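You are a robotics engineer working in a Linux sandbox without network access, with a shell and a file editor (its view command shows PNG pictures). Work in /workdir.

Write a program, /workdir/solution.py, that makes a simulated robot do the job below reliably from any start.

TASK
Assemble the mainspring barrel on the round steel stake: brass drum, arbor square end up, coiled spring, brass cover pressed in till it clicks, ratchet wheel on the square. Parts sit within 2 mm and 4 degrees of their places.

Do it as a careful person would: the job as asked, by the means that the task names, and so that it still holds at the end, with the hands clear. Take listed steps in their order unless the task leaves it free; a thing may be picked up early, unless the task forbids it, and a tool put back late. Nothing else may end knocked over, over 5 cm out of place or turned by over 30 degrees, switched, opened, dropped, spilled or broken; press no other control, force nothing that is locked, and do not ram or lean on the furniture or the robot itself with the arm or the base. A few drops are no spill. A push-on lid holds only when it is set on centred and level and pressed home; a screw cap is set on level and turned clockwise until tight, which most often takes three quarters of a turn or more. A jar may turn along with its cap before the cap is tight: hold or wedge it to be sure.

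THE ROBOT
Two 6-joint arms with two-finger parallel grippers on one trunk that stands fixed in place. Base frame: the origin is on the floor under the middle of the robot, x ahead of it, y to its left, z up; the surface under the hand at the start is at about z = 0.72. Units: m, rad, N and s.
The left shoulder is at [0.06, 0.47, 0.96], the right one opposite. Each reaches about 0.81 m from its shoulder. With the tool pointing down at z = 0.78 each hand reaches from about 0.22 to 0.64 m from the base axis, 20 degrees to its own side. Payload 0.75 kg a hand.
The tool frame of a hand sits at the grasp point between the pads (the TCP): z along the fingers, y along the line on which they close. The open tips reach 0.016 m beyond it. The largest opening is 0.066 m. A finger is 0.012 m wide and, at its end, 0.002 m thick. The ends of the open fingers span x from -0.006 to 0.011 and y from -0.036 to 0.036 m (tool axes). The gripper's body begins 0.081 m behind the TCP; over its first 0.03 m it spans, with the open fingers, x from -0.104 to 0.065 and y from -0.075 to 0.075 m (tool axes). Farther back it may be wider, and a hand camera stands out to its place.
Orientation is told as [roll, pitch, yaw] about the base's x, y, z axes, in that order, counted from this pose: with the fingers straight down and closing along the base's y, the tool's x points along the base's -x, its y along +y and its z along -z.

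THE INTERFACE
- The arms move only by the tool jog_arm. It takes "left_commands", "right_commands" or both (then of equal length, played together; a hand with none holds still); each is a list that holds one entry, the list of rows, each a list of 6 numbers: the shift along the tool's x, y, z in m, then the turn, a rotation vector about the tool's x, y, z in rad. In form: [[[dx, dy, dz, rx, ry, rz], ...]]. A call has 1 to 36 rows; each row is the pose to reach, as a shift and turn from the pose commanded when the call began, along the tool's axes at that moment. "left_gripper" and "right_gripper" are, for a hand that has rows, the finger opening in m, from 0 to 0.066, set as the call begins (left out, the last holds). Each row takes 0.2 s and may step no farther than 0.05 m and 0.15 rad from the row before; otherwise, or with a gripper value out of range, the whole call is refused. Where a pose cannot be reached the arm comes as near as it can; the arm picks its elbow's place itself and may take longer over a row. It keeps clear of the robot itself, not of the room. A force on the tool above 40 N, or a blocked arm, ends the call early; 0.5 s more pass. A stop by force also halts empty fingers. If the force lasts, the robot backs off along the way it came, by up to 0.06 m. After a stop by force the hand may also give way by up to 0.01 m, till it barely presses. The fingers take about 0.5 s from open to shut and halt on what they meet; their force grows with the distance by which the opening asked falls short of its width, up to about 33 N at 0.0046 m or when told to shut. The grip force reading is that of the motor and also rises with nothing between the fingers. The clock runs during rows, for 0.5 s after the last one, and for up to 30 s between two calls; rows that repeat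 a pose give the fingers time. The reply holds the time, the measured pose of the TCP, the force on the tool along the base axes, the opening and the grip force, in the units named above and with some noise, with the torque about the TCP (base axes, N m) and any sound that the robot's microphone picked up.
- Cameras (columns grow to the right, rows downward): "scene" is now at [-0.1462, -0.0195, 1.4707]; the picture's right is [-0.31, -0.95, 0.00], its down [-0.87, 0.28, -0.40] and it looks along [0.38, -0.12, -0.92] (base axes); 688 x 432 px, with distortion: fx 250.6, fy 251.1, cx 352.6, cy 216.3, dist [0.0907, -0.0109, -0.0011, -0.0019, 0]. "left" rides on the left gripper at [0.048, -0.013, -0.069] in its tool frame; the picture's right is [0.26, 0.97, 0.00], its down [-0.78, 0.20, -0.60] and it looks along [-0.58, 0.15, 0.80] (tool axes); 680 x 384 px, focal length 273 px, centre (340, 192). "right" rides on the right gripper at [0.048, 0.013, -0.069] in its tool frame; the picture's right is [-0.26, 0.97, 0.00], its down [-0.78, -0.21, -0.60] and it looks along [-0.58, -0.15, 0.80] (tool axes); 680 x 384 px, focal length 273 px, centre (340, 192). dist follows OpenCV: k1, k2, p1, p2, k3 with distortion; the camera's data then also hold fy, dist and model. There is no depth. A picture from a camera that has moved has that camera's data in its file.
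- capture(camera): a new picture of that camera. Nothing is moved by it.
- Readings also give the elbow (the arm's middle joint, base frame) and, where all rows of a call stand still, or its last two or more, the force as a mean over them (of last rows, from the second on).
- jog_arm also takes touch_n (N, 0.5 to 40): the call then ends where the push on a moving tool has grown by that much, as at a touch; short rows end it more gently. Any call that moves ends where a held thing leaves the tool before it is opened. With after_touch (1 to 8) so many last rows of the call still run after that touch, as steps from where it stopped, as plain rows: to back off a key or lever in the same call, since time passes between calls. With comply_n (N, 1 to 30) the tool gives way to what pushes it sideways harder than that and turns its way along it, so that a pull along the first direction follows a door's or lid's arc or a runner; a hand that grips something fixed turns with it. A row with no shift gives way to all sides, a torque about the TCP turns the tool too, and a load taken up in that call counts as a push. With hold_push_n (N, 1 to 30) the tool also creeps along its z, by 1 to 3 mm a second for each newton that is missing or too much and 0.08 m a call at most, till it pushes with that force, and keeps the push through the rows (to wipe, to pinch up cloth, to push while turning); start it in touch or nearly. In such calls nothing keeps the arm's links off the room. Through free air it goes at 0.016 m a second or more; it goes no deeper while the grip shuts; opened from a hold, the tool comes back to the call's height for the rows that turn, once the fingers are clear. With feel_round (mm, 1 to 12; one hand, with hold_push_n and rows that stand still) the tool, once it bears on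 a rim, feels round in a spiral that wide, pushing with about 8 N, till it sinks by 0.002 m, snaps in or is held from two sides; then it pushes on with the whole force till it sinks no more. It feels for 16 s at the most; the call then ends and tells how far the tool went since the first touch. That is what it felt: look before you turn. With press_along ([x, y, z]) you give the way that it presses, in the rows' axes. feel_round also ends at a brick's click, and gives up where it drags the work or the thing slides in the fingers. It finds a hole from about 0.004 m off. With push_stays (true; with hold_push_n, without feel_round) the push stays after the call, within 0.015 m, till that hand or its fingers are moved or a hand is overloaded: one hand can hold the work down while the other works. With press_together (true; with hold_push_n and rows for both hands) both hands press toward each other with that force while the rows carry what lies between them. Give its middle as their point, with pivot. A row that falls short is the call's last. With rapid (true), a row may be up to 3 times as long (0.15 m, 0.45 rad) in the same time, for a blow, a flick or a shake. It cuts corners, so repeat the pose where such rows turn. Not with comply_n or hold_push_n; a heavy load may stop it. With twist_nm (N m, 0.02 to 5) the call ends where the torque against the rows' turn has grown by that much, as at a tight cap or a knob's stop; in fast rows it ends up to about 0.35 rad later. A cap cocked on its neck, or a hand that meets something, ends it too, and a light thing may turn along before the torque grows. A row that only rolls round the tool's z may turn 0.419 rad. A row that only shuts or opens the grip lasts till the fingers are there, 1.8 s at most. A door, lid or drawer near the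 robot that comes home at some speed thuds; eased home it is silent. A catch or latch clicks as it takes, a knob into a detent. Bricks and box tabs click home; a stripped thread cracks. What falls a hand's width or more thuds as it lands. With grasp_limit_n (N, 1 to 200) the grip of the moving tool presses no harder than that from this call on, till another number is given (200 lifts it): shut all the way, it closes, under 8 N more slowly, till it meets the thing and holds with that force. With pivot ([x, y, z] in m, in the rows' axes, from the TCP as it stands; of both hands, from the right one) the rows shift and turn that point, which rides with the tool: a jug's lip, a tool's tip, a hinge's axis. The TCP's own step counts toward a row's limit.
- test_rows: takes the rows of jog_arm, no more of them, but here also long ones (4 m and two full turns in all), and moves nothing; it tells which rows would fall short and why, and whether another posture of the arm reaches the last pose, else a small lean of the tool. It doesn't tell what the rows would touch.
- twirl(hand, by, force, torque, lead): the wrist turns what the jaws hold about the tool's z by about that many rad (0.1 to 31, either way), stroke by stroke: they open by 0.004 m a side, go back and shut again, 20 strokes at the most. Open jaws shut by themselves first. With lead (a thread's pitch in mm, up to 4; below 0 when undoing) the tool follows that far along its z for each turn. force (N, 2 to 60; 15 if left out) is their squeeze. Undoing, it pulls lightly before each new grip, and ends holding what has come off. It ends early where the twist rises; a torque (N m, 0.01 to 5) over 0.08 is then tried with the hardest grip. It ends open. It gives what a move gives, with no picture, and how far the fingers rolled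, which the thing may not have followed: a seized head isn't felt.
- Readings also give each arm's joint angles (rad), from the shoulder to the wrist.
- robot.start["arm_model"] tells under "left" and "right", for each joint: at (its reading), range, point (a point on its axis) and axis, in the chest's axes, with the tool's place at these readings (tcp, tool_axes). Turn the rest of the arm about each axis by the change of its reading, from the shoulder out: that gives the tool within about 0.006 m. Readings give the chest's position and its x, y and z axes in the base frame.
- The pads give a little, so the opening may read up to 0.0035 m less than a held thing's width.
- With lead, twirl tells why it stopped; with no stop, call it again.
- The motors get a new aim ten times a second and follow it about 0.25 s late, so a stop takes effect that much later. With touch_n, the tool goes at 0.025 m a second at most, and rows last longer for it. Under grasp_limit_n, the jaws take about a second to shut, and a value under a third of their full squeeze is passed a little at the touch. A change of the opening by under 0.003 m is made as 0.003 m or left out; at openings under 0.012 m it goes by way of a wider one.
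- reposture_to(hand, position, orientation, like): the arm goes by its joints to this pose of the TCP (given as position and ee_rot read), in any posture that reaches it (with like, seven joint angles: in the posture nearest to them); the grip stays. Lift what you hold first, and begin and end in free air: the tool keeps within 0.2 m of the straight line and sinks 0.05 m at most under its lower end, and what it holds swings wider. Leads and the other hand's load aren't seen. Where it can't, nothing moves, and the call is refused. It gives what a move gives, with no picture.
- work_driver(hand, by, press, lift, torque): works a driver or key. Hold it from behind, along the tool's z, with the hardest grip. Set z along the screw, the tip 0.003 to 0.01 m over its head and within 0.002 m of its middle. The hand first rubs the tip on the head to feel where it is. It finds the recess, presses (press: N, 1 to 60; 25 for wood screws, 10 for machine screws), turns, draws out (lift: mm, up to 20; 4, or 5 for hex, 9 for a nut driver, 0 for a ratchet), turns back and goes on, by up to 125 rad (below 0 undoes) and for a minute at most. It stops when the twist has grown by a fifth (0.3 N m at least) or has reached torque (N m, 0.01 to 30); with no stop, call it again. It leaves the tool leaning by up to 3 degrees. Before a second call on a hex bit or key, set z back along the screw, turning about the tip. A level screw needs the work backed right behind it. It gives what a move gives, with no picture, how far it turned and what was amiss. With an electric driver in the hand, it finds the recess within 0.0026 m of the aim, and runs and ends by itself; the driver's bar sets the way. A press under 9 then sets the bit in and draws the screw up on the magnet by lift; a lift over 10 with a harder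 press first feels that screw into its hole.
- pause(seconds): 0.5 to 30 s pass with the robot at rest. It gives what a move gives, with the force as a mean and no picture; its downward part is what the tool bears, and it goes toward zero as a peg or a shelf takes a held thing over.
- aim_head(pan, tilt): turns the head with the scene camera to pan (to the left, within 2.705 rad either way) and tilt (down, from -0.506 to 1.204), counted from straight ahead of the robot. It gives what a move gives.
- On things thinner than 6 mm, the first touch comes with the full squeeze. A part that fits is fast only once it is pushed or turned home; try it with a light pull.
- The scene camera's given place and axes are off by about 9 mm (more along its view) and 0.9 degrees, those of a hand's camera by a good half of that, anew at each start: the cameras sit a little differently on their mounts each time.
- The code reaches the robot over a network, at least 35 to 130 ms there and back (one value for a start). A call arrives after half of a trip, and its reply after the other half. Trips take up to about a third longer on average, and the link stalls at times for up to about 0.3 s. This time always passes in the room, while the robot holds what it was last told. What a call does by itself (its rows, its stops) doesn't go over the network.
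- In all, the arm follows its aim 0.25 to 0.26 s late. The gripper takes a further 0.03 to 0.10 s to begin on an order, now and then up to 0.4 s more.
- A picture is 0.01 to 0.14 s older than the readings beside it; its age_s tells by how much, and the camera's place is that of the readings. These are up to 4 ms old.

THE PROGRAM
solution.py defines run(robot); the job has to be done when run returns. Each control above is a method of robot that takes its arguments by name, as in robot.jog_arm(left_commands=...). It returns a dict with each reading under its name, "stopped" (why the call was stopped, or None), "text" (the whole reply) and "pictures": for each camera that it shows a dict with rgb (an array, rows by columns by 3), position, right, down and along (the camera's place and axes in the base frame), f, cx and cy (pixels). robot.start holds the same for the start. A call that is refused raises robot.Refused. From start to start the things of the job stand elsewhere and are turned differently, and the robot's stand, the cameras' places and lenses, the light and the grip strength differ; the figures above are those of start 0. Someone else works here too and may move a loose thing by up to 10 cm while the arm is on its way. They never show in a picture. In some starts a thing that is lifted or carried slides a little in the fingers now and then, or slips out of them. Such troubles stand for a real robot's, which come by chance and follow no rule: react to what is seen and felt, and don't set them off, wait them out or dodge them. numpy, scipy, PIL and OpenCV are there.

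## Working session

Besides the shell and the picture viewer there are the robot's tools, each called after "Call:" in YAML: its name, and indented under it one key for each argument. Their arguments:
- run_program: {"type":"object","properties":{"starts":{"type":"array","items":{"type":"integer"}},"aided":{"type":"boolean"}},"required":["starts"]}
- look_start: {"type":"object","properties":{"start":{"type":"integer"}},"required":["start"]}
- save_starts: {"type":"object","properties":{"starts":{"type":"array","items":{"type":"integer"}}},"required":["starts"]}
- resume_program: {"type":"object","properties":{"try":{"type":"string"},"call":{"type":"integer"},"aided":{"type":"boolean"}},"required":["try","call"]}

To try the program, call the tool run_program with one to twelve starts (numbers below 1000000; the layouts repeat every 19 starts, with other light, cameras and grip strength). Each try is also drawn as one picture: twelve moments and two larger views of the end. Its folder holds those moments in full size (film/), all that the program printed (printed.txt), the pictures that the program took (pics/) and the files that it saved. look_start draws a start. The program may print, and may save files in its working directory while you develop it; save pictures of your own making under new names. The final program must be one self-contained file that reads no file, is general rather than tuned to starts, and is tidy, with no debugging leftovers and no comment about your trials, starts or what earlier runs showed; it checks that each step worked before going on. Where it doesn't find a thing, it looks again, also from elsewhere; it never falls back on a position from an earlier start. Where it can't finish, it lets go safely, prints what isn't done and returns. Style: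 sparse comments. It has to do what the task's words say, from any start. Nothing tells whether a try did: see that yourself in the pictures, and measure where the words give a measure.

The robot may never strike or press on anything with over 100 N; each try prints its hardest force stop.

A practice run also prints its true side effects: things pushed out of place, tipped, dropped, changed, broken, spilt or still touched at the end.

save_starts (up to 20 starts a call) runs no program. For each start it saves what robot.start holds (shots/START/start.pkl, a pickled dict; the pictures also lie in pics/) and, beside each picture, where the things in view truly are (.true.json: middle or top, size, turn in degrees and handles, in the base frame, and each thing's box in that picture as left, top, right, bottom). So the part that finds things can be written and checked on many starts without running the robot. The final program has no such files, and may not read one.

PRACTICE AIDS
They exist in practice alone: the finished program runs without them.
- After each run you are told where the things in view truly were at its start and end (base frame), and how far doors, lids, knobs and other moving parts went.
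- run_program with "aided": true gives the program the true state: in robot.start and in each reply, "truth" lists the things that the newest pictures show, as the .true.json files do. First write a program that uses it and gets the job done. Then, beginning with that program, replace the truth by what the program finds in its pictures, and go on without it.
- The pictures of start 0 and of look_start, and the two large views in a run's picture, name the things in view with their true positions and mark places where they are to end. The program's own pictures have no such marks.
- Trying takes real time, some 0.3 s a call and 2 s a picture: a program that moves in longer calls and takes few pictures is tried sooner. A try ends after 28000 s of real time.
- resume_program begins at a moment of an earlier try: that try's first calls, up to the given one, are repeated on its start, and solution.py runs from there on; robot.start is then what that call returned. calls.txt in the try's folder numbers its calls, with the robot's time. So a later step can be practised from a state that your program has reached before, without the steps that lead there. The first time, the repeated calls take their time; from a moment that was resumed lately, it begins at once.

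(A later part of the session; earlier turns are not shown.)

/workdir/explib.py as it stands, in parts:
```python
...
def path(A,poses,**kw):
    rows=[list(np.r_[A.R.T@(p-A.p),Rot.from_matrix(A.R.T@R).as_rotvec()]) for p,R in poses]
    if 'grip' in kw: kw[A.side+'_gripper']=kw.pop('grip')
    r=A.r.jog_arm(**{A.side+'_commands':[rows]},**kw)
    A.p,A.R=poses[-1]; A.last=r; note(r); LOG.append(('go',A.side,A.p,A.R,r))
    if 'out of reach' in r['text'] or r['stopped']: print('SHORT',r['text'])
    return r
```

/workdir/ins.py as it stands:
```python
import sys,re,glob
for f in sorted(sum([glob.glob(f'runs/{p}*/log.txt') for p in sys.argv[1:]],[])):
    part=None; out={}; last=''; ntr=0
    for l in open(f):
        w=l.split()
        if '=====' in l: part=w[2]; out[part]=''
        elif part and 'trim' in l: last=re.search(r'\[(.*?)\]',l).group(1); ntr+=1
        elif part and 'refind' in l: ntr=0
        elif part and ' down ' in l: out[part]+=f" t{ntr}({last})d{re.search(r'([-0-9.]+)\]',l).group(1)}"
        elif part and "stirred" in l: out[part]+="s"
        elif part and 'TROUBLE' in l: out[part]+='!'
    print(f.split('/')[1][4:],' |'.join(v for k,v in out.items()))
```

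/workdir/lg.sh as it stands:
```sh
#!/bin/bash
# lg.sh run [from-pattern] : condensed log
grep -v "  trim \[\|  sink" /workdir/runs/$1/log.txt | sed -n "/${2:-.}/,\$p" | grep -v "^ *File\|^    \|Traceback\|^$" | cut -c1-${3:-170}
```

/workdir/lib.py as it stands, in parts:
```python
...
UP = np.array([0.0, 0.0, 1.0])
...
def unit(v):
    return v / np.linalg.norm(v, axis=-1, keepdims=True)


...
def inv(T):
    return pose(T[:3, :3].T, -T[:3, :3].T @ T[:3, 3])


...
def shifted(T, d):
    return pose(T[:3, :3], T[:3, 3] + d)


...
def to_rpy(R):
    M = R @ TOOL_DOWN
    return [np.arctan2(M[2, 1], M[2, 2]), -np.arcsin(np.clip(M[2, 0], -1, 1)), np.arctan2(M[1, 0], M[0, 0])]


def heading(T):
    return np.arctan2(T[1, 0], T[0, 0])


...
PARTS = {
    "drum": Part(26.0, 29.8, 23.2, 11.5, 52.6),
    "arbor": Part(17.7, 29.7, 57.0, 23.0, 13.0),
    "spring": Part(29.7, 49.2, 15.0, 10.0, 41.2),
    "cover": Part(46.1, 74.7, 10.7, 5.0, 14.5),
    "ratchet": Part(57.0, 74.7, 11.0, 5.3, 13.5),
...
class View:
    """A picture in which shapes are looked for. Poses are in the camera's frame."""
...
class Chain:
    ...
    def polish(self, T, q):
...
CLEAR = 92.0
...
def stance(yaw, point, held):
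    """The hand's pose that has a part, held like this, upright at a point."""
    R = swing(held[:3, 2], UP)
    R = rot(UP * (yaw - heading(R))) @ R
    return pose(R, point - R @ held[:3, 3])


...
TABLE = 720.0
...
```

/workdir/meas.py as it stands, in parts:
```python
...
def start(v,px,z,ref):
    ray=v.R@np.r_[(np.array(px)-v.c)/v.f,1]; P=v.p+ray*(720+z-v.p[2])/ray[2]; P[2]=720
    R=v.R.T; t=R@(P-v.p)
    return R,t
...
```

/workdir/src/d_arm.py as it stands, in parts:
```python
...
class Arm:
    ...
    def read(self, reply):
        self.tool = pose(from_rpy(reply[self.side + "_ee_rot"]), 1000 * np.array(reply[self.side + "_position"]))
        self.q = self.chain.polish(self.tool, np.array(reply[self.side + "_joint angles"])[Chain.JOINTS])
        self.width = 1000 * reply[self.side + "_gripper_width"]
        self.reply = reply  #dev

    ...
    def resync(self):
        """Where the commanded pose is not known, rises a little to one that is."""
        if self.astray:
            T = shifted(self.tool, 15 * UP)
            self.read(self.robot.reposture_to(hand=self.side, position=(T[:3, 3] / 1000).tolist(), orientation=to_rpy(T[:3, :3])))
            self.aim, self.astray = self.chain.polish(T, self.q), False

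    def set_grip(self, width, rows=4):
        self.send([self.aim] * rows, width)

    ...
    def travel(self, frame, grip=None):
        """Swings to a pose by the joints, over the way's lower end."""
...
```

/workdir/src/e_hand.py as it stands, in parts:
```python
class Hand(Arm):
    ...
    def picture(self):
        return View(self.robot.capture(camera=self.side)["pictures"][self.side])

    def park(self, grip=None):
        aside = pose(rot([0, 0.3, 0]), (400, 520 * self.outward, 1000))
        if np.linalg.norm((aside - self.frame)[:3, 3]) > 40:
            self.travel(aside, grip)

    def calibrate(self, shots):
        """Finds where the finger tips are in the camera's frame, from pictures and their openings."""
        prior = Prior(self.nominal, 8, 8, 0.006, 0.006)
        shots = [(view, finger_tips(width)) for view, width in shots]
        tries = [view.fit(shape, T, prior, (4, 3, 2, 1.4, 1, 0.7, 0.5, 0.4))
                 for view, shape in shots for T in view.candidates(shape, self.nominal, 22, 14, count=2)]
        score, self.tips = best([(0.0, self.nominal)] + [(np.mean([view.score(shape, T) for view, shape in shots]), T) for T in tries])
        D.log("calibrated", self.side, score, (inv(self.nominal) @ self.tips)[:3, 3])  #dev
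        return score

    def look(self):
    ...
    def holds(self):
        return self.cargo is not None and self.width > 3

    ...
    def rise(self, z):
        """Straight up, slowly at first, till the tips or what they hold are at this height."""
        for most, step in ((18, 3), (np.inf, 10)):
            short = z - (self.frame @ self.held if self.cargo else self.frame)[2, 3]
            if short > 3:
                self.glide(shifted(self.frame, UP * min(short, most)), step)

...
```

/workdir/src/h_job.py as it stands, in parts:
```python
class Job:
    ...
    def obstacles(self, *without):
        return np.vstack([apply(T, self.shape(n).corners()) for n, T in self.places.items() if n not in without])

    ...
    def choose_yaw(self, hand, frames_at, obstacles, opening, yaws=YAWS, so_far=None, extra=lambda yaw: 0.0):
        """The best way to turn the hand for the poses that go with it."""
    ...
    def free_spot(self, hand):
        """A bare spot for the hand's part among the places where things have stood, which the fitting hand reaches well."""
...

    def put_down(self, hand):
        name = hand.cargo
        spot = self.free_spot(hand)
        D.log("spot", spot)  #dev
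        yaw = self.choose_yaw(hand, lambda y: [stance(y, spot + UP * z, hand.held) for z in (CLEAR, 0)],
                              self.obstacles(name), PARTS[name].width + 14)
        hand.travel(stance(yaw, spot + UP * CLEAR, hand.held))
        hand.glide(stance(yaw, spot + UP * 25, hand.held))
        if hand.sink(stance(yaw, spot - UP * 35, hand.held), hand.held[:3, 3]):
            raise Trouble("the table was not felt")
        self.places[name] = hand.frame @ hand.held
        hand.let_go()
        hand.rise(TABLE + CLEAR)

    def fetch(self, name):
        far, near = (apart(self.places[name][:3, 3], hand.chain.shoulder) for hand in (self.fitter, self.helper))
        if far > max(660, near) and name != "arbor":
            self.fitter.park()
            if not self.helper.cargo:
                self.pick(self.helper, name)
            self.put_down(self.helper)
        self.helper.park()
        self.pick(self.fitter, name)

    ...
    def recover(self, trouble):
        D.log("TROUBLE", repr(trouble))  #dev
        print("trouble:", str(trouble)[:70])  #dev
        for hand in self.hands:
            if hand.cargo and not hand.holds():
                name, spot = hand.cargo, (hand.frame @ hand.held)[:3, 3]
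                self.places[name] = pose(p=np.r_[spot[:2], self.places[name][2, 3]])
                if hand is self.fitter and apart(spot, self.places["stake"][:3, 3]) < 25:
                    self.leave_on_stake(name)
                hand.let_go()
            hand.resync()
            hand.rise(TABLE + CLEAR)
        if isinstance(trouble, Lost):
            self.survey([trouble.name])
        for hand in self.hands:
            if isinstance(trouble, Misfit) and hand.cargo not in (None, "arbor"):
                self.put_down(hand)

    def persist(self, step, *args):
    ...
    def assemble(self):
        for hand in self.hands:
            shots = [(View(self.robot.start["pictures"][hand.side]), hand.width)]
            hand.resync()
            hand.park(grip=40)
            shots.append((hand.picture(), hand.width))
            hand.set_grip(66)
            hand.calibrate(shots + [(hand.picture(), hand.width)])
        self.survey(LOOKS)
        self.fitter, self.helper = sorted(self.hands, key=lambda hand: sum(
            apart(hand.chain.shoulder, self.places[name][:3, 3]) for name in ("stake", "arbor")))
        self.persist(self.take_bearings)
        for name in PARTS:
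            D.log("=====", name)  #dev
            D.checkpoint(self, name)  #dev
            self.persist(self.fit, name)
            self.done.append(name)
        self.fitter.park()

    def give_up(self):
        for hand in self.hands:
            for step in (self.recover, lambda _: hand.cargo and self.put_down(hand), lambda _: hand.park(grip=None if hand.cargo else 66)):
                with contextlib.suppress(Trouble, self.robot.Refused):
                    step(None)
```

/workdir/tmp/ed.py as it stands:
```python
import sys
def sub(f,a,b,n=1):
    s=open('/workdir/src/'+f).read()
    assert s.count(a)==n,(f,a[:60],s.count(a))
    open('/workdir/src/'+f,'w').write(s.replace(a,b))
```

```bash
cd /workdir && python3 - <<'E'
import sys; sys.path.insert(0,'tmp')
from ed import sub
sub('d_arm.py','''        if self.astray:
            T = shifted(self.tool, 15 * UP)
            self.read(self.robot.reposture_to(hand=self.side, position=(T[:3, 3] / 1000).tolist(), orientation=to_rpy(T[:3, :3])))
            self.aim, self.astray = self.chain.polish(T, self.q), False
''','''        inward = unit((self.chain.shoulder - self.tool[:3, 3]) * [1, 1, 0])
        for T in (shifted(self.tool, 15 * UP + back * inward) for back in (0, 15, 40)):
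            if self.astray:
                with contextlib.suppress(self.robot.Refused):
                    self.read(self.robot.reposture_to(
                        hand=self.side, position=(T[:3, 3] / 1000).tolist(), orientation=to_rpy(T[:3, :3])))
                    self.aim, self.astray = self.chain.polish(T, self.q), False
''')
sub('e_hand.py','''    def calibrate(self, shots):
        """Finds where the finger tips are in the camera's frame, from pictures and their openings."""
        prior''','''    def get_ready(self):
        shots = [(View(self.robot.start["pictures"][self.side]), 1000 * self.robot.start[self.side + "_gripper_width"])]
        self.resync()
        self.park()
        for opening in (40, 66):
            self.set_grip(opening)
            shots.append((self.picture(), self.width))
        self.calibrate(shots)

    def calibrate(self, shots):
        """Finds where the finger tips are in the camera's frame, from pictures and their openings."""
        prior''')
sub('e_hand.py','''        D.log("calibrated", self.side, score, (inv(self.nominal) @ self.tips)[:3, 3])  #dev
        return score
''','''        D.log("calibrated", self.side, score, (inv(self.nominal) @ self.tips)[:3, 3])  #dev
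''')
sub('e_hand.py','''    def park(self, grip=None):''','''    def park(self):''')
sub('e_hand.py','self.travel(aside, grip)','self.travel(aside)')
sub('h_job.py','''            shots = [(View(self.robot.start["pictures"][hand.side]), hand.width)]
            hand.resync()
            hand.park(grip=40)
            shots.append((hand.picture(), hand.width))
            hand.set_grip(66)
            hand.calibrate(shots + [(hand.picture(), hand.width)])
''','''            self.persist(hand.get_ready)
''')
sub('h_job.py','''    def put_down(self, hand):
        name = hand.cargo
        spot = self.free_spot(hand)
        D.log("spot", spot)  #dev
        yaw = self.choose_yaw(hand, lambda y: [stance(y, spot + UP * z, hand.held) for z in (CLEAR, 0)],
                              self.obstacles(name), PARTS[name].width + 14)
''','''    def put_back(self, hand):
        origin = self.places[hand.cargo][:3, 3]
        self.put_down(hand, origin if origin[2] < TABLE + 15 and hand.cargo != "arbor" else self.free_spot(hand))

    def put_down(self, hand, spot):
        name = hand.cargo
        D.log("spot", spot)  #dev
        yaw = self.choose_yaw(hand, lambda y: [stance(y, spot + UP * z, hand.held) for z in (CLEAR, 0)],
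                              self.obstacles(name), PARTS[name].width + 14, so_far=heading(hand.frame))
''')
sub('h_job.py','''            self.put_down(self.helper)
''','''            self.put_down(self.helper, self.free_spot(self.helper))
''')
sub('h_job.py','''hand.cargo not in (None, "arbor"):
                self.put_down(hand)''','''hand.cargo not in (None, "arbor"):
                self.put_back(hand)''')
s=open('src/h_job.py').read()
s=s[:s.index('    def give_up')]+'''    def give_up(self):
        for hand in self.hands:
            with contextlib.suppress(Trouble, self.robot.Refused):
                hand.resync()
                hand.rise(TABLE + CLEAR)
                if hand.holds():
                    self.put_back(hand)
                hand.park()
'''
open('src/h_job.py','w').write(s)
E
python3 build.py; grep -h calibrated runs/02[12]*/log.txt | awk '{print $4}' | sort -n | tr '\n' ' '; grep -h "yaw error" runs/02[12]*/log.txt | awk '{print $4}' | sort -n | tr '\n' ' '; echo; python3 ins.py 022; ./lg.sh 022_start64 "===== spring" 140 | grep "held spring\|gripped\|end\|down"  | head -8
```

```text
0.75 0.77 0.79 0.80 0.82 0.83 0.83 0.85 0.86 0.86 0.87 0.87 0.87 0.88 0.88 0.88 0.88 0.88 0.88 0.88 0.89 0.89 0.89 0.89 0.90 0.90 0.90 0.90 0.90 0.91 0.91 0.91 0.93 0.93 0.93 0.93 0.94 0.94 0.94 0.94 0.94 0.94 0.95 0.95 0.95 0.96 0.97 -5.50 -4.49 -4.41 -3.98 -3.70 -3.24 -3.03 -2.53 -1.89 -1.83 -1.76 -1.27 -0.35 0.76 0.97 1.44 1.96 2.29 3.20 4.37 5.15 6.00 10.21 
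start57  t7(-0.3 0.7 2.4)d26.5 | t1(0.1 0.0 5.0)d22.6 | t1(0.0 0.1 4.1)d42.2 | t3(0.2 0.0 2.7)d67.1 | t4(0.3 0.1 4.3)d66.1
start58  t5(-0.2 0.4 0.8)d25.9 | t7(-0.1 0.3 4.5)d21.6 | t7(0.3 -1.4 0.2)d42.5 | t2(0.3 0.2 0.2)d65.9 | t7(0.5 1.2 2.3)d66.9
start59 ! t7(0.4 -0.6 1.6)d26.1 | t3(0.1 0.4 1.4)d21.8 | t7(0.2 -0.6 1.9)d42.6 |!! t2(-0.3 -0.0 0.1)d75.3ss |! t5(0.4 -0.0 1.0)d66.8
start60  t7(0.4 -0.7 4.2)d25.6 | t7(-0.4 0.1 5.4)d21.8 | t7(-0.2 0.2 2.7)d42.5 | t4(-0.1 -0.2 1.9)d66.8 | t5(-0.0 -0.2 3.8)d67.6
start61  t2(0.2 0.2 0.3)d25.4 | t6(0.4 -0.2 4.3)d21.4 | t7(-0.1 1.0 4.3)d40.9 | t2(0.4 -0.2 1.6)d64.5 |! t5(0.0 -0.5 2.5)d65.1
start62  t2(-0.2 0.3 0.6)d26.3 | t1(0.3 -0.4 5.2)d27.3s | t3(-0.0 -0.4 3.4)d41.7 | t3(0.3 -0.0 2.3)d65.0 | t7(-1.3 -1.4 3.3)d66.9
start63  t4(0.1 0.1 4.0)d27.0 | t7(0.1 -1.4 3.6)d21.0 | t6(0.3 -0.0 2.5)d42.4 | t4(0.2 -0.3 1.1)d65.1 | t7(-1.6 -0.3 0.7)d67.3
start64  t1(-0.2 -0.0 4.5)d25.7 | t3(-0.4 -0.1 2.5)d21.3 | t2(-0.1 0.1 4.7)d42.9 | t3(-0.1 -0.4 4.7)d65.7 | t4(0.0 -0.0 3.1)d66.2
start65  t5(0.0 -0.2 0.1)d25.2 | t7(-0.2 -0.0 1.7)d27.8s | t6(-0.2 0.2 3.8)d42.9 | t7(0.0 -0.1 3.8)d66.7 | t2(0.1 -0.0 2.6)d66.1
start66 
start67  t1(0.2 0.4 1.5)d25.2 | t7(0.7 1.2 -0.3)d20.9 | t3(0.3 -0.4 1.5)d40.1 | t6(0.3 -0.4 0.6)d66.4 | t2(0.3 -0.4 1.9)d67.3
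start68  t7(-0.5 1.2 -0.7)d26.2 | t7(0.2 -0.6 1.3)d21.8 |! t5(0.1 -0.4 0.6)d40.1 | t7(-0.2 0.9 2.8)d66.6 | t5(-0.1 0.3 3.1)d66.2
113 gripped 41.10 [-1.3 -1.6 8.9] 32.70
116 held spring 1.65 [-0.8 -2.2 7.2] tilt [-22.3 -6.2] spin -59.94 w 41.10
119 held spring 1.74 [-0.9 -2.2 7.2] tilt [-21.7 -5.8] spin -59.94 w 41.10
121 held spring 1.93 [-1.0 -2.4 7.2] tilt [-21.0 -6.3] spin -59.65 w 41.10
123 held spring 1.84 [-1.0 -1.9 5.5] tilt [-21.5 -6.7] spin -59.61 w 41.10
131 down [-0.5 0.3 42.9] lag [2.6 2.8 5.7 1.4 5.1 -0.4] [-5.6, 3.5, 7.3]
131 end [-0.5 0.3 42.9] lag [2.6 2.8 5.7 1.4 5.1 -0.4] [-5.6, 3.5, 7.3]
156 gripped 14.10 [-0.1 2.6 5.6] 33.40
```

```bash
cd /workdir; ls; wc -l src/*.py; cat build.py; cat solution.py; cat src/z_run.py
```

```text
__pycache__
build.py
crop.py
data.py
dev.py
devlog.py
dims.py
exp.py
explib.py
ins.py
layouts.txt
lg.sh
lib.py
m2.py
meas.py
models.py
mont.py
moved.py
mv.py
outs.py
pics
plot.py
replay.py
runs
scenes.py
shots
slides.py
solution.py
src
start0
surv.py
tmp
tsurv.py
twide.py
v0.py
viz.py
zoom.py
  108 src/a_base.py
   93 src/b1_shape.py
   55 src/b2_parts.py
  228 src/b3_view.py
   65 src/c_kin.py
  199 src/d_arm.py
   94 src/e_hand.py
   37 src/f_plan.py
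   60 src/g_survey.py
  393 src/h_job.py
    9 src/z_run.py
 1341 total
import glob,sys,re
txt='\n\n\n'.join(open(f).read().strip('\n') for f in sorted(glob.glob('/workdir/src/*.py')))+'\n'
open('/workdir/lib.py','w').write(txt.replace('import numpy as np\n','import numpy as np\nimport devlog as D\n',1))
if 'final' in sys.argv:
    open('/workdir/solution.py','w').write(''.join(l for l in txt.splitlines(True) if '#dev' not in l))
import sys; sys.path.insert(0,'/workdir')
import lib, devlog
def run(robot):
    devlog.wrap_run(robot, lib.run)
def run(robot):
    job = Job(robot)
    try:
        job.assemble()
    except (Trouble, robot.Refused) as trouble:
        print(f"Not done: {', '.join(name for name in PARTS if name not in job.done)}, because {trouble}.")
        job.give_up()
    else:
        print("The barrel is assembled.")
```

```bash
cd /workdir; cat src/h_job.py
```

```text
class Job:
    """Keeps where the things are, and takes the parts to the stake one by one."""

    def __init__(self, robot):
        self.robot = robot
        self.hands = self.fitter, self.helper = [Hand(robot, side) for side in ("left", "right")]
        self.places = {}
        self.seats = {"stake": np.eye(4)}
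        self.doubted = {name: [] for name in LOOKS}
        self.survey_error = np.zeros(3)
        self.stake_yaw = None
        self.footprints = []
        self.done = []
        self.setbacks = 0

    # Finding things

    def survey(self, names):
        for hand in self.hands:
            hand.park()
        self.robot.aim_head(pan=0.25 * np.sin(2.0 * self.setbacks), tilt=0.95)
        table = Survey(self.robot.capture(camera="scene")["pictures"]["scene"])
        for name in names:
            others = [(T[:3, 3], 25 + 0.5 * LOOKS[n].radius) for n, T in self.places.items() if n != name and n in LOOKS]
            spot = table.find(name, [(p - self.survey_error, r) for p, r in self.doubted[name] + others])
            self.places[name] = pose(p=spot + self.survey_error + UP * 10 * (name == "arbor"))
            D.log("survey", name, self.places[name][:3, 3], table.peak, D.truth(name))  #dev

    def shape(self, name):
        if name == "stake":
            return Group([(SHAPES[n], T) for n, T in self.seats.items()])
        return SHAPES["arbor in block" if name == "arbor" else name]

    def obstacles(self, *without):
        return np.vstack([apply(T, self.shape(n).corners()) for n, T in self.places.items() if n not in without])

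    def refind(self, hand, view, name, reach, depth, tilt, least=1.0):
        """Updates a thing's place from a picture. Tells whether it was there."""
        if name == "spring":
            tilt = 0.002
        fit, T = recognise(view, name, self.shape(name), inv(hand.camera) @ self.places[name], reach, depth, tilt)
        if name == "arbor":
            D.log("  arbor alone", view.score(ARBOR_OVER_BLOCK, T))  #dev
        taken = any(apart(apply(hand.camera, T[:3, 3]), U[:3, 3]) < 25 for n, U in self.places.items() if n != name and reach > 60)
        old = self.places[name]  #dev
        if fit > least and not taken:
            hand.level(T)
            self.places[name] = hand.camera @ T
        D.log("refind", name, fit, "d", self.places[name][:3, 3] - old[:3, 3], "sag", np.degrees(rotvec(hand.sag[:3, :3])), "at", self.places[name][:3, 3])  #dev
        return fit > least and not taken

    def seek(self, hand, view, name):
        if not (self.refind(hand, view, name, 45, 10, 0.07) or self.refind(hand, view, name, 130, 10, 0.07, least=1.45)):
            self.doubted[name] = self.doubted[name][-2:] + [(self.places[name][:3, 3], 35)]
            raise Lost(name)

    def hold_at_stake(self):
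        return self.fitter.held if self.fitter.cargo else planned_hold(self.fitter, "cover", self.places["stake"])

    def beside_stake(self, yaw):
        """The fitting hand's pose from which it sees the stake past its part."""
        hand = self.fitter
        aside = rot(UP * yaw) @ [0.8, -0.6 * hand.outward, 0] * (18 + LOOKS[hand.cargo].radius + 8 * (self.setbacks % 3) if hand.cargo else 20)
        return stance(yaw, self.places["stake"][:3, 3] + aside + UP * CLEAR, self.hold_at_stake())

    def plan_stake_yaw(self):
        hand, stake = self.fitter, self.places["stake"]
        name, held, yaws = hand.cargo or "drum", self.hold_at_stake(), YAWS
        if name == "ratchet":
            yaws = heading(stake @ self.seats["arbor"]) - heading(stance(0, UP, held) @ held) + YAWS[::12]
        self.stake_yaw = self.choose_yaw(
            hand, lambda yaw: [self.beside_stake(yaw), stance(yaw, stake[:3, 3] + UP * PARTS[name].seat, held)],
            self.obstacles("stake", name), PARTS[name].width + 14, yaws, self.stake_yaw)

    def inspect(self):
        """Looks at the stake from just beside its axis. Returns the fit and the pose on the stake of each part."""
        hand = self.fitter
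        for _ in range(4):
            spot = self.places["stake"][:3, 3]
            if hand.cargo or self.stake_yaw is None or hand.joints_for(self.beside_stake(self.stake_yaw)) is None:
                self.plan_stake_yaw()
            hand.travel(self.beside_stake(self.stake_yaw), None if hand.cargo else 66)
            view = hand.look_past_cargo()
            self.seek(hand, view, "stake")
            if apart(spot, self.places["stake"][:3, 3]) < 15:
                break
        found = {name: self.fit_on_stake(view, name) for name in self.seats}
        stake = found.pop("stake")[1]
        found = {name: (fit, inv(stake) @ T) for name, (fit, T) in found.items()}
        self.places["stake"] = hand.camera @ stake
        for name, (fit, S) in found.items():
            D.log("  seat", name, fit, S[:3, 3], "tilt", np.degrees(S[:2, 2]), "spin", np.degrees(heading(self.places["stake"] @ S)), D.truth(name))  #dev
            if fit > 1 and name != "spring" and apart(S[:3, 3], (0, 0)) < 2:
                self.seats[name] = pose(S[:3, :3], np.r_[S[:2, 3], PARTS[name].seat])
        D.show(view, [(self.shape("stake"), inv(hand.camera) @ self.places["stake"])], "stack")  #dev
        return found

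    def fit_on_stake(self, view, name):
        screens = [(SHAPES[n], inv(self.seats[name]) @ T) for n, T in self.seats.items() if n != name]
        T = inv(self.fitter.camera) @ self.places["stake"] @ self.seats[name]
        spin = 0.1 if name in KEYED else 1e-4
        prior = Prior(T, 0.2, 0.1, 0.04, spin, 12) if name == "arbor" else Prior(T, 1, 0.2 if name == "stake" else 2, 5e-4, spin)
        score, T = (view.softened(1.0) if name == "spring" else view).settle(Group([(SHAPES[name], np.eye(4))], screens), T, prior)
        return score / (0.2 if name == "ratchet" else 0.28), T

    def take_bearings(self):
        """Finds the stake, and from two sights of it how the fitting hand is turned against its readings."""
        hand, guess = self.fitter, self.places["stake"][:3, 3]
        self.inspect()
        error = (self.places["stake"][:3, 3] - guess) * [1, 1, 0]
        if np.linalg.norm(error) < 45:
            self.survey_error = self.survey_error + error
            self.places.update({n: shifted(T, error) for n, T in self.places.items() if n != "stake"})
        sights = []
        for way in (-1, 1):
            hand.glide(stance(self.stake_yaw, self.places["stake"][:3, 3] + UP * CLEAR + way * 25 * hand.frame[:3, 1], self.hold_at_stake()))
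            if self.refind(hand, hand.look(), "stake", 12, 3, 0.02):
                sights.append(complex(*(hand.frame - self.places["stake"])[:2, 3]))
                sights.append(complex(*hand.frame[:2, 3]))
        if len(sights) == 4:
            turn = np.angle((sights[3] - sights[1]) / (sights[2] - sights[0]))
            hand.sag = hand.sag @ pose(rot(hand.frame[2, :3] * turn))
            hand.sags = [(hand.q, hand.sag)]
            D.log("yaw error", np.degrees(turn))  #dev

    # Fetching

    def choose_yaw(self, hand, frames_at, obstacles, opening, yaws=YAWS, so_far=None, extra=lambda yaw: 0.0):
        """The best way to turn the hand for the poses that go with it."""
        options = []
        for yaw in yaws:
            cost = effort(hand, frames_at(yaw), obstacles, opening)
            if cost < np.inf:
                cost += extra(yaw) - (so_far is not None and abs(wrap(yaw - so_far)) < 0.1)
                options.append((cost + 0.5 * self.setbacks * (1 + np.sin(3 * yaw + 2 * self.setbacks)), yaw))
        for cost, yaw in sorted(options):
            high, low = frames_at(yaw)
            if cost < np.inf and hand.reaches([high, shifted(low, -15 * UP)]):
                D.log("yaw", hand.side, yaw, "cost", cost, hand.joints_for(low))  #dev
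                return yaw
        raise Misfit("no pose of the hand reaches there")

    def square_cost(self, yaw, held):
        """The effort at the stake with the ratchet wheel turned to the arbor's square, if it is picked up at this yaw."""
        stake = self.places["stake"]
        yaw += heading(stake @ self.seats["arbor"]) - heading(self.places["ratchet"])
        return min(effort(self.fitter, [stance(yaw + turn, stake[:3, 3] + UP * z, held) for z in (CLEAR, 57)], np.empty((0, 3)), 0)
                   for turn in YAWS[::12])

    def grasp(self, hand, name):
        part = PARTS[name]
        held = planned_hold(hand, name, self.places[name], self.places["stake" if hand is self.fitter else name])
        opening = {"cover": 27, "ratchet": 23}.get(name, min(66, part.width + 18))

        def extra(yaw):
            return self.square_cost(yaw, held) if name == "ratchet" and hand is self.fitter else 0.0

        def over(z, yaw):
            return stance(yaw, self.places[name][:3, 3] + UP * z, held)

        yaw = None
        for look in range(4):
            high = TABLE + CLEAR + 10 - part.grasp - self.places[name][2, 3]
            yaw = self.choose_yaw(hand, lambda y: [over(high, y), over(0, y)], self.obstacles(name), opening, YAWS, yaw, extra)
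            if look and abs(wrap(yaw - heading(hand.frame))) < 0.3 and apart(hand.frame[:3, 3], over(0, yaw)[:3, 3]) < 30:
                break
            hand.travel(over(high, yaw), grip=66)
            self.seek(hand, hand.look(), name)
        hand.glide(over(part.top + 12 - part.grasp, yaw))
        if not self.refind(hand, hand.look(), name, 12, 4, 0.02):
            raise Lost(name)
        # On a hub the finger tips go down till they rest on the disc.
        hover, end = (10, -6) if name in HUBBED else (7, 0)
        for _ in range(3):
            hand.glide(over(hover, yaw), 4, opening)
            if not self.refind(hand, hand.look(), name, 4, 2, 0.02):
                raise Lost(name)
            hand.trim(over(hover - 4, yaw)[:3, 3], (0, 0, 0), 1.5)
            hand.sink(over(end, yaw), give=4.5)
            miss = (hand.frame - over(0, yaw))[:3, 3] @ rot(UP * yaw)
            D.log("grasp miss", miss)  #dev
            if np.all(np.abs(miss) < [2.8, 4.5, 2.8]):
                return hand.grip(name, self.places[name])
        raise Trouble(f"the fingers did not get to the {name}")

    def pick(self, hand, name):
        self.grasp(hand, name)
        self.footprints += [T[:2, 3] for n, T in self.places.items() if n in (name, "stake") or name == "drum"]
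        if name == "arbor":
            self.places["block"] = self.places[name] @ lifted(-10)
        hand.rise(TABLE + CLEAR)
        hand.look_past_cargo()

    def free_spot(self, hand):
        """A bare spot for the hand's part among the places where things have stood, which the fitting hand reaches well."""
        name = hand.cargo
        outline = cv2.convexHull(np.array(self.footprints, np.float32))
        obstacles, options = self.obstacles(name), []
        for x, y in np.mgrid[200:700:20, -300:300:20].reshape(2, -1).T.astype(float):
            spot = np.array([x, y, TABLE])
            faults = [60 - apart(obstacles.T, spot).min(), -cv2.pointPolygonTest(outline, (x, y), True) - 10,
                      apart(self.fitter.chain.shoulder, spot) - 600, apart(hand.chain.shoulder, spot) - 620]
            options.append((np.maximum(faults, 0) @ [0.3, 0.3, 0.05, 0.05], spot))

        def ease(spot):
            holds = planned_hold(self.fitter, name, pose(p=spot), self.places["stake"]), hand.held
            return -sum(min(effort(arm, [stance(yaw, spot, held)], obstacles, 66) for yaw in YAWS[::2])
                        for arm, held in zip((self.fitter, hand), holds))

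        return best((ease(spot) - fault, spot) for fault, spot in sorted(options, key=lambda option: option[0])[:30])[1]

    def put_back(self, hand):
        origin = self.places[hand.cargo][:3, 3]
        self.put_down(hand, origin if origin[2] < TABLE + 15 and hand.cargo != "arbor" else self.free_spot(hand))

    def put_down(self, hand, spot):
        name = hand.cargo
        D.log("spot", spot)  #dev
        yaw = self.choose_yaw(hand, lambda y: [stance(y, spot + UP * z, hand.held) for z in (CLEAR, 0)],
                              self.obstacles(name), PARTS[name].width + 14, so_far=heading(hand.frame))
        hand.travel(stance(yaw, spot + UP * CLEAR, hand.held))
        hand.glide(stance(yaw, spot + UP * 25, hand.held))
        if hand.sink(stance(yaw, spot - UP * 35, hand.held), hand.held[:3, 3]):
            raise Trouble("the table was not felt")
        self.places[name] = hand.frame @ hand.held
        hand.let_go()
        hand.rise(TABLE + CLEAR)

    def fetch(self, name):
        far, near = (apart(self.places[name][:3, 3], hand.chain.shoulder) for hand in (self.fitter, self.helper))
        if far > max(660, near) and name != "arbor":
            self.fitter.park()
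            if not self.helper.cargo:
                self.pick(self.helper, name)
            self.put_down(self.helper, self.free_spot(self.helper))
        self.helper.park()
        self.pick(self.fitter, name)

    # Fitting

    def axis_point(self, name, z):
        """The point, z over the table, on the axis that the part goes onto."""
        stake = self.places["stake"]
        if name in ("cover", "ratchet"):
            point = apply(stake @ self.seats["arbor"], UP * PARTS["arbor"].top)
        else:
            point = (stake @ self.seats.get("drum", np.eye(4)))[:3, 3]
        return np.r_[point[:2], stake[2, 3] + z]

    def over_axis(self, z):
        """The fitting hand's pose that has its part on the axis, z over the table."""
        hand = self.fitter
        frame = stance(self.stake_yaw, self.axis_point(hand.cargo, z), hand.held)
        if hand.cargo == "ratchet":
            turn = wrap(heading(self.places["stake"] @ self.seats["arbor"]) - heading(frame @ hand.held), np.pi / 2)
            frame = stance(self.stake_yaw + turn, self.axis_point(hand.cargo, z), hand.held)
        return frame

    def height(self):
        return (self.fitter.frame @ self.fitter.held - self.places["stake"])[2, 3]

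    def state(self, tag):  #dev
        hand = self.fitter  #dev
        D.log(tag, (hand.frame @ hand.held)[:3, 3] - self.axis_point(hand.cargo, 0), "lag", 1000 * (hand.q - hand.aim), hand.reply[hand.side + "_contact_force"])  #dev

    def line_up(self, z, within, offset=np.zeros(3)):
        """Has the part hover on the axis, clear of a height."""
        hand = self.fitter
        hand.glide(self.over_axis(z + 5), step=4)
        if not self.refind(hand, hand.look_past_cargo(), "stake", 6, 1, 0.002, least=0.8):
            raise Trouble("the stake was not seen past the part")
        hand.trim(self.axis_point(hand.cargo, z + 1) + offset, hand.held[:3, 3], within)

    def enter(self, name):
        hand, part = self.fitter, PARTS[name]
        self.inspect()
        if name == "spring":
            self.line_up(PARTS["arbor"].seat + PARTS["arbor"].top, 1.5)
        elif part.entry < 70:
            hand.glide(self.over_axis(CLEAR - 20))
        for attempt in range(5):
            offset = rot(UP * 2.1 * attempt)[0] * 0.7 * (attempt > 1)
            self.line_up(part.entry, 0.5, offset)
            hand.picture()  #dev
            for force in (0, 1.5, 2.5, 3.5):
                if force:
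                    hand.stir(self.axis_point(name, 0) + offset, hand.held[:3, 3], force)
                hand.sink(shifted(self.over_axis(SPRING_RELEASE if name == "spring" else part.entry - 8), offset), hand.held[:3, 3])
                self.state("stirred" if force else "down")  #dev
                if self.height() < part.entry - (5 if name == "spring" else 2.5):
                    return
        raise Misfit(f"the {name} did not go in")

    def press(self):
        hand = self.fitter
        for _ in range(11):
            if hand.snapped:
                return
            step = hand.lean_on(-2.5 * UP, hand.held[:3, 3])
            hand.send([hand.aim + step * s for s in (0.33, 0.67, 1)])
            self.state("press")  #dev

    def seat(self, name):
        hand, part = self.fitter, PARTS[name]
        hand.snapped = False
        for force in (0, 1.5, 2.5):
            if force:
                hand.stir(self.axis_point(name, 0), hand.held[:3, 3], force)
            hand.sink(self.over_axis(SPRING_RELEASE if name == "spring" else part.seat - 5), hand.held[:3, 3])
            self.state("end")  #dev
            if name == "spring" or self.height() < part.seat + (4.5 if name == "cover" else 2.5):
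                break
        if name == "cover":
            self.press()
        self.leave_on_stake(name)
        hand.let_go({"arbor": 6, "spring": 3.5}.get(name, 14))
        hand.rise(TABLE + CLEAR)

    def leave_on_stake(self, name):
        self.seats[name] = spun(heading(inv(self.places["stake"]) @ self.fitter.frame @ self.fitter.held)) @ lifted(PARTS[name].seat)
        del self.places[name]

    def check(self, name):
        """Looks whether a part sits in its place; if not, it counts as loose again."""
        part = PARTS[name]
        for _ in range(2):
            fit, S = self.inspect()[name]
            slack = {"spring": 14.5, "ratchet": 3.5, "cover": 4 if self.fitter.snapped else 1}.get(name, 2.5)
            if fit > 1 and apart(S[:3, 3], (0, 0)) < (4 if name == "spring" else 2) and S[2, 3] < part.seat + slack:
                return
        del self.seats[name]
        self.places[name] = self.places["stake"] @ (S if fit > 1 else lifted(part.entry))
        raise Trouble(f"the {name} is not in its place")

    def recover(self, trouble):
        D.log("TROUBLE", repr(trouble))  #dev
        print("trouble:", str(trouble)[:70])  #dev
        for hand in self.hands:
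            if hand.cargo and not hand.holds():
                name, spot = hand.cargo, (hand.frame @ hand.held)[:3, 3]
                self.places[name] = pose(p=np.r_[spot[:2], self.places[name][2, 3]])
                if hand is self.fitter and apart(spot, self.places["stake"][:3, 3]) < 25:
                    self.leave_on_stake(name)
                hand.let_go()
            hand.resync()
            hand.rise(TABLE + CLEAR)
        if isinstance(trouble, Lost):
            self.survey([trouble.name])
        for hand in self.hands:
            if isinstance(trouble, Misfit) and hand.cargo not in (None, "arbor"):
                self.put_back(hand)

    def persist(self, step, *args):
        trouble = None
        for self.setbacks in range(9):
            try:
                if trouble:
                    self.recover(trouble)
                return step(*args)
            except (Trouble, self.robot.Refused) as new:
                trouble = new
        raise trouble

    def fit(self, name):
        if name not in self.seats:
            if not self.fitter.cargo:
                self.fetch(name)
            self.enter(name)
            self.seat(name)
        self.check(name)

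    def assemble(self):
        for hand in self.hands:
            self.persist(hand.get_ready)
        self.survey(LOOKS)
        self.fitter, self.helper = sorted(self.hands, key=lambda hand: sum(
            apart(hand.chain.shoulder, self.places[name][:3, 3]) for name in ("stake", "arbor")))
        self.persist(self.take_bearings)
        for name in PARTS:
            D.log("=====", name)  #dev
            D.checkpoint(self, name)  #dev
            self.persist(self.fit, name)
            self.done.append(name)
        self.fitter.park()

    def give_up(self):
        for hand in self.hands:
            with contextlib.suppress(Trouble, self.robot.Refused):
                hand.resync()
                hand.rise(TABLE + CLEAR)
                if hand.holds():
                    self.put_back(hand)
                hand.park()
```

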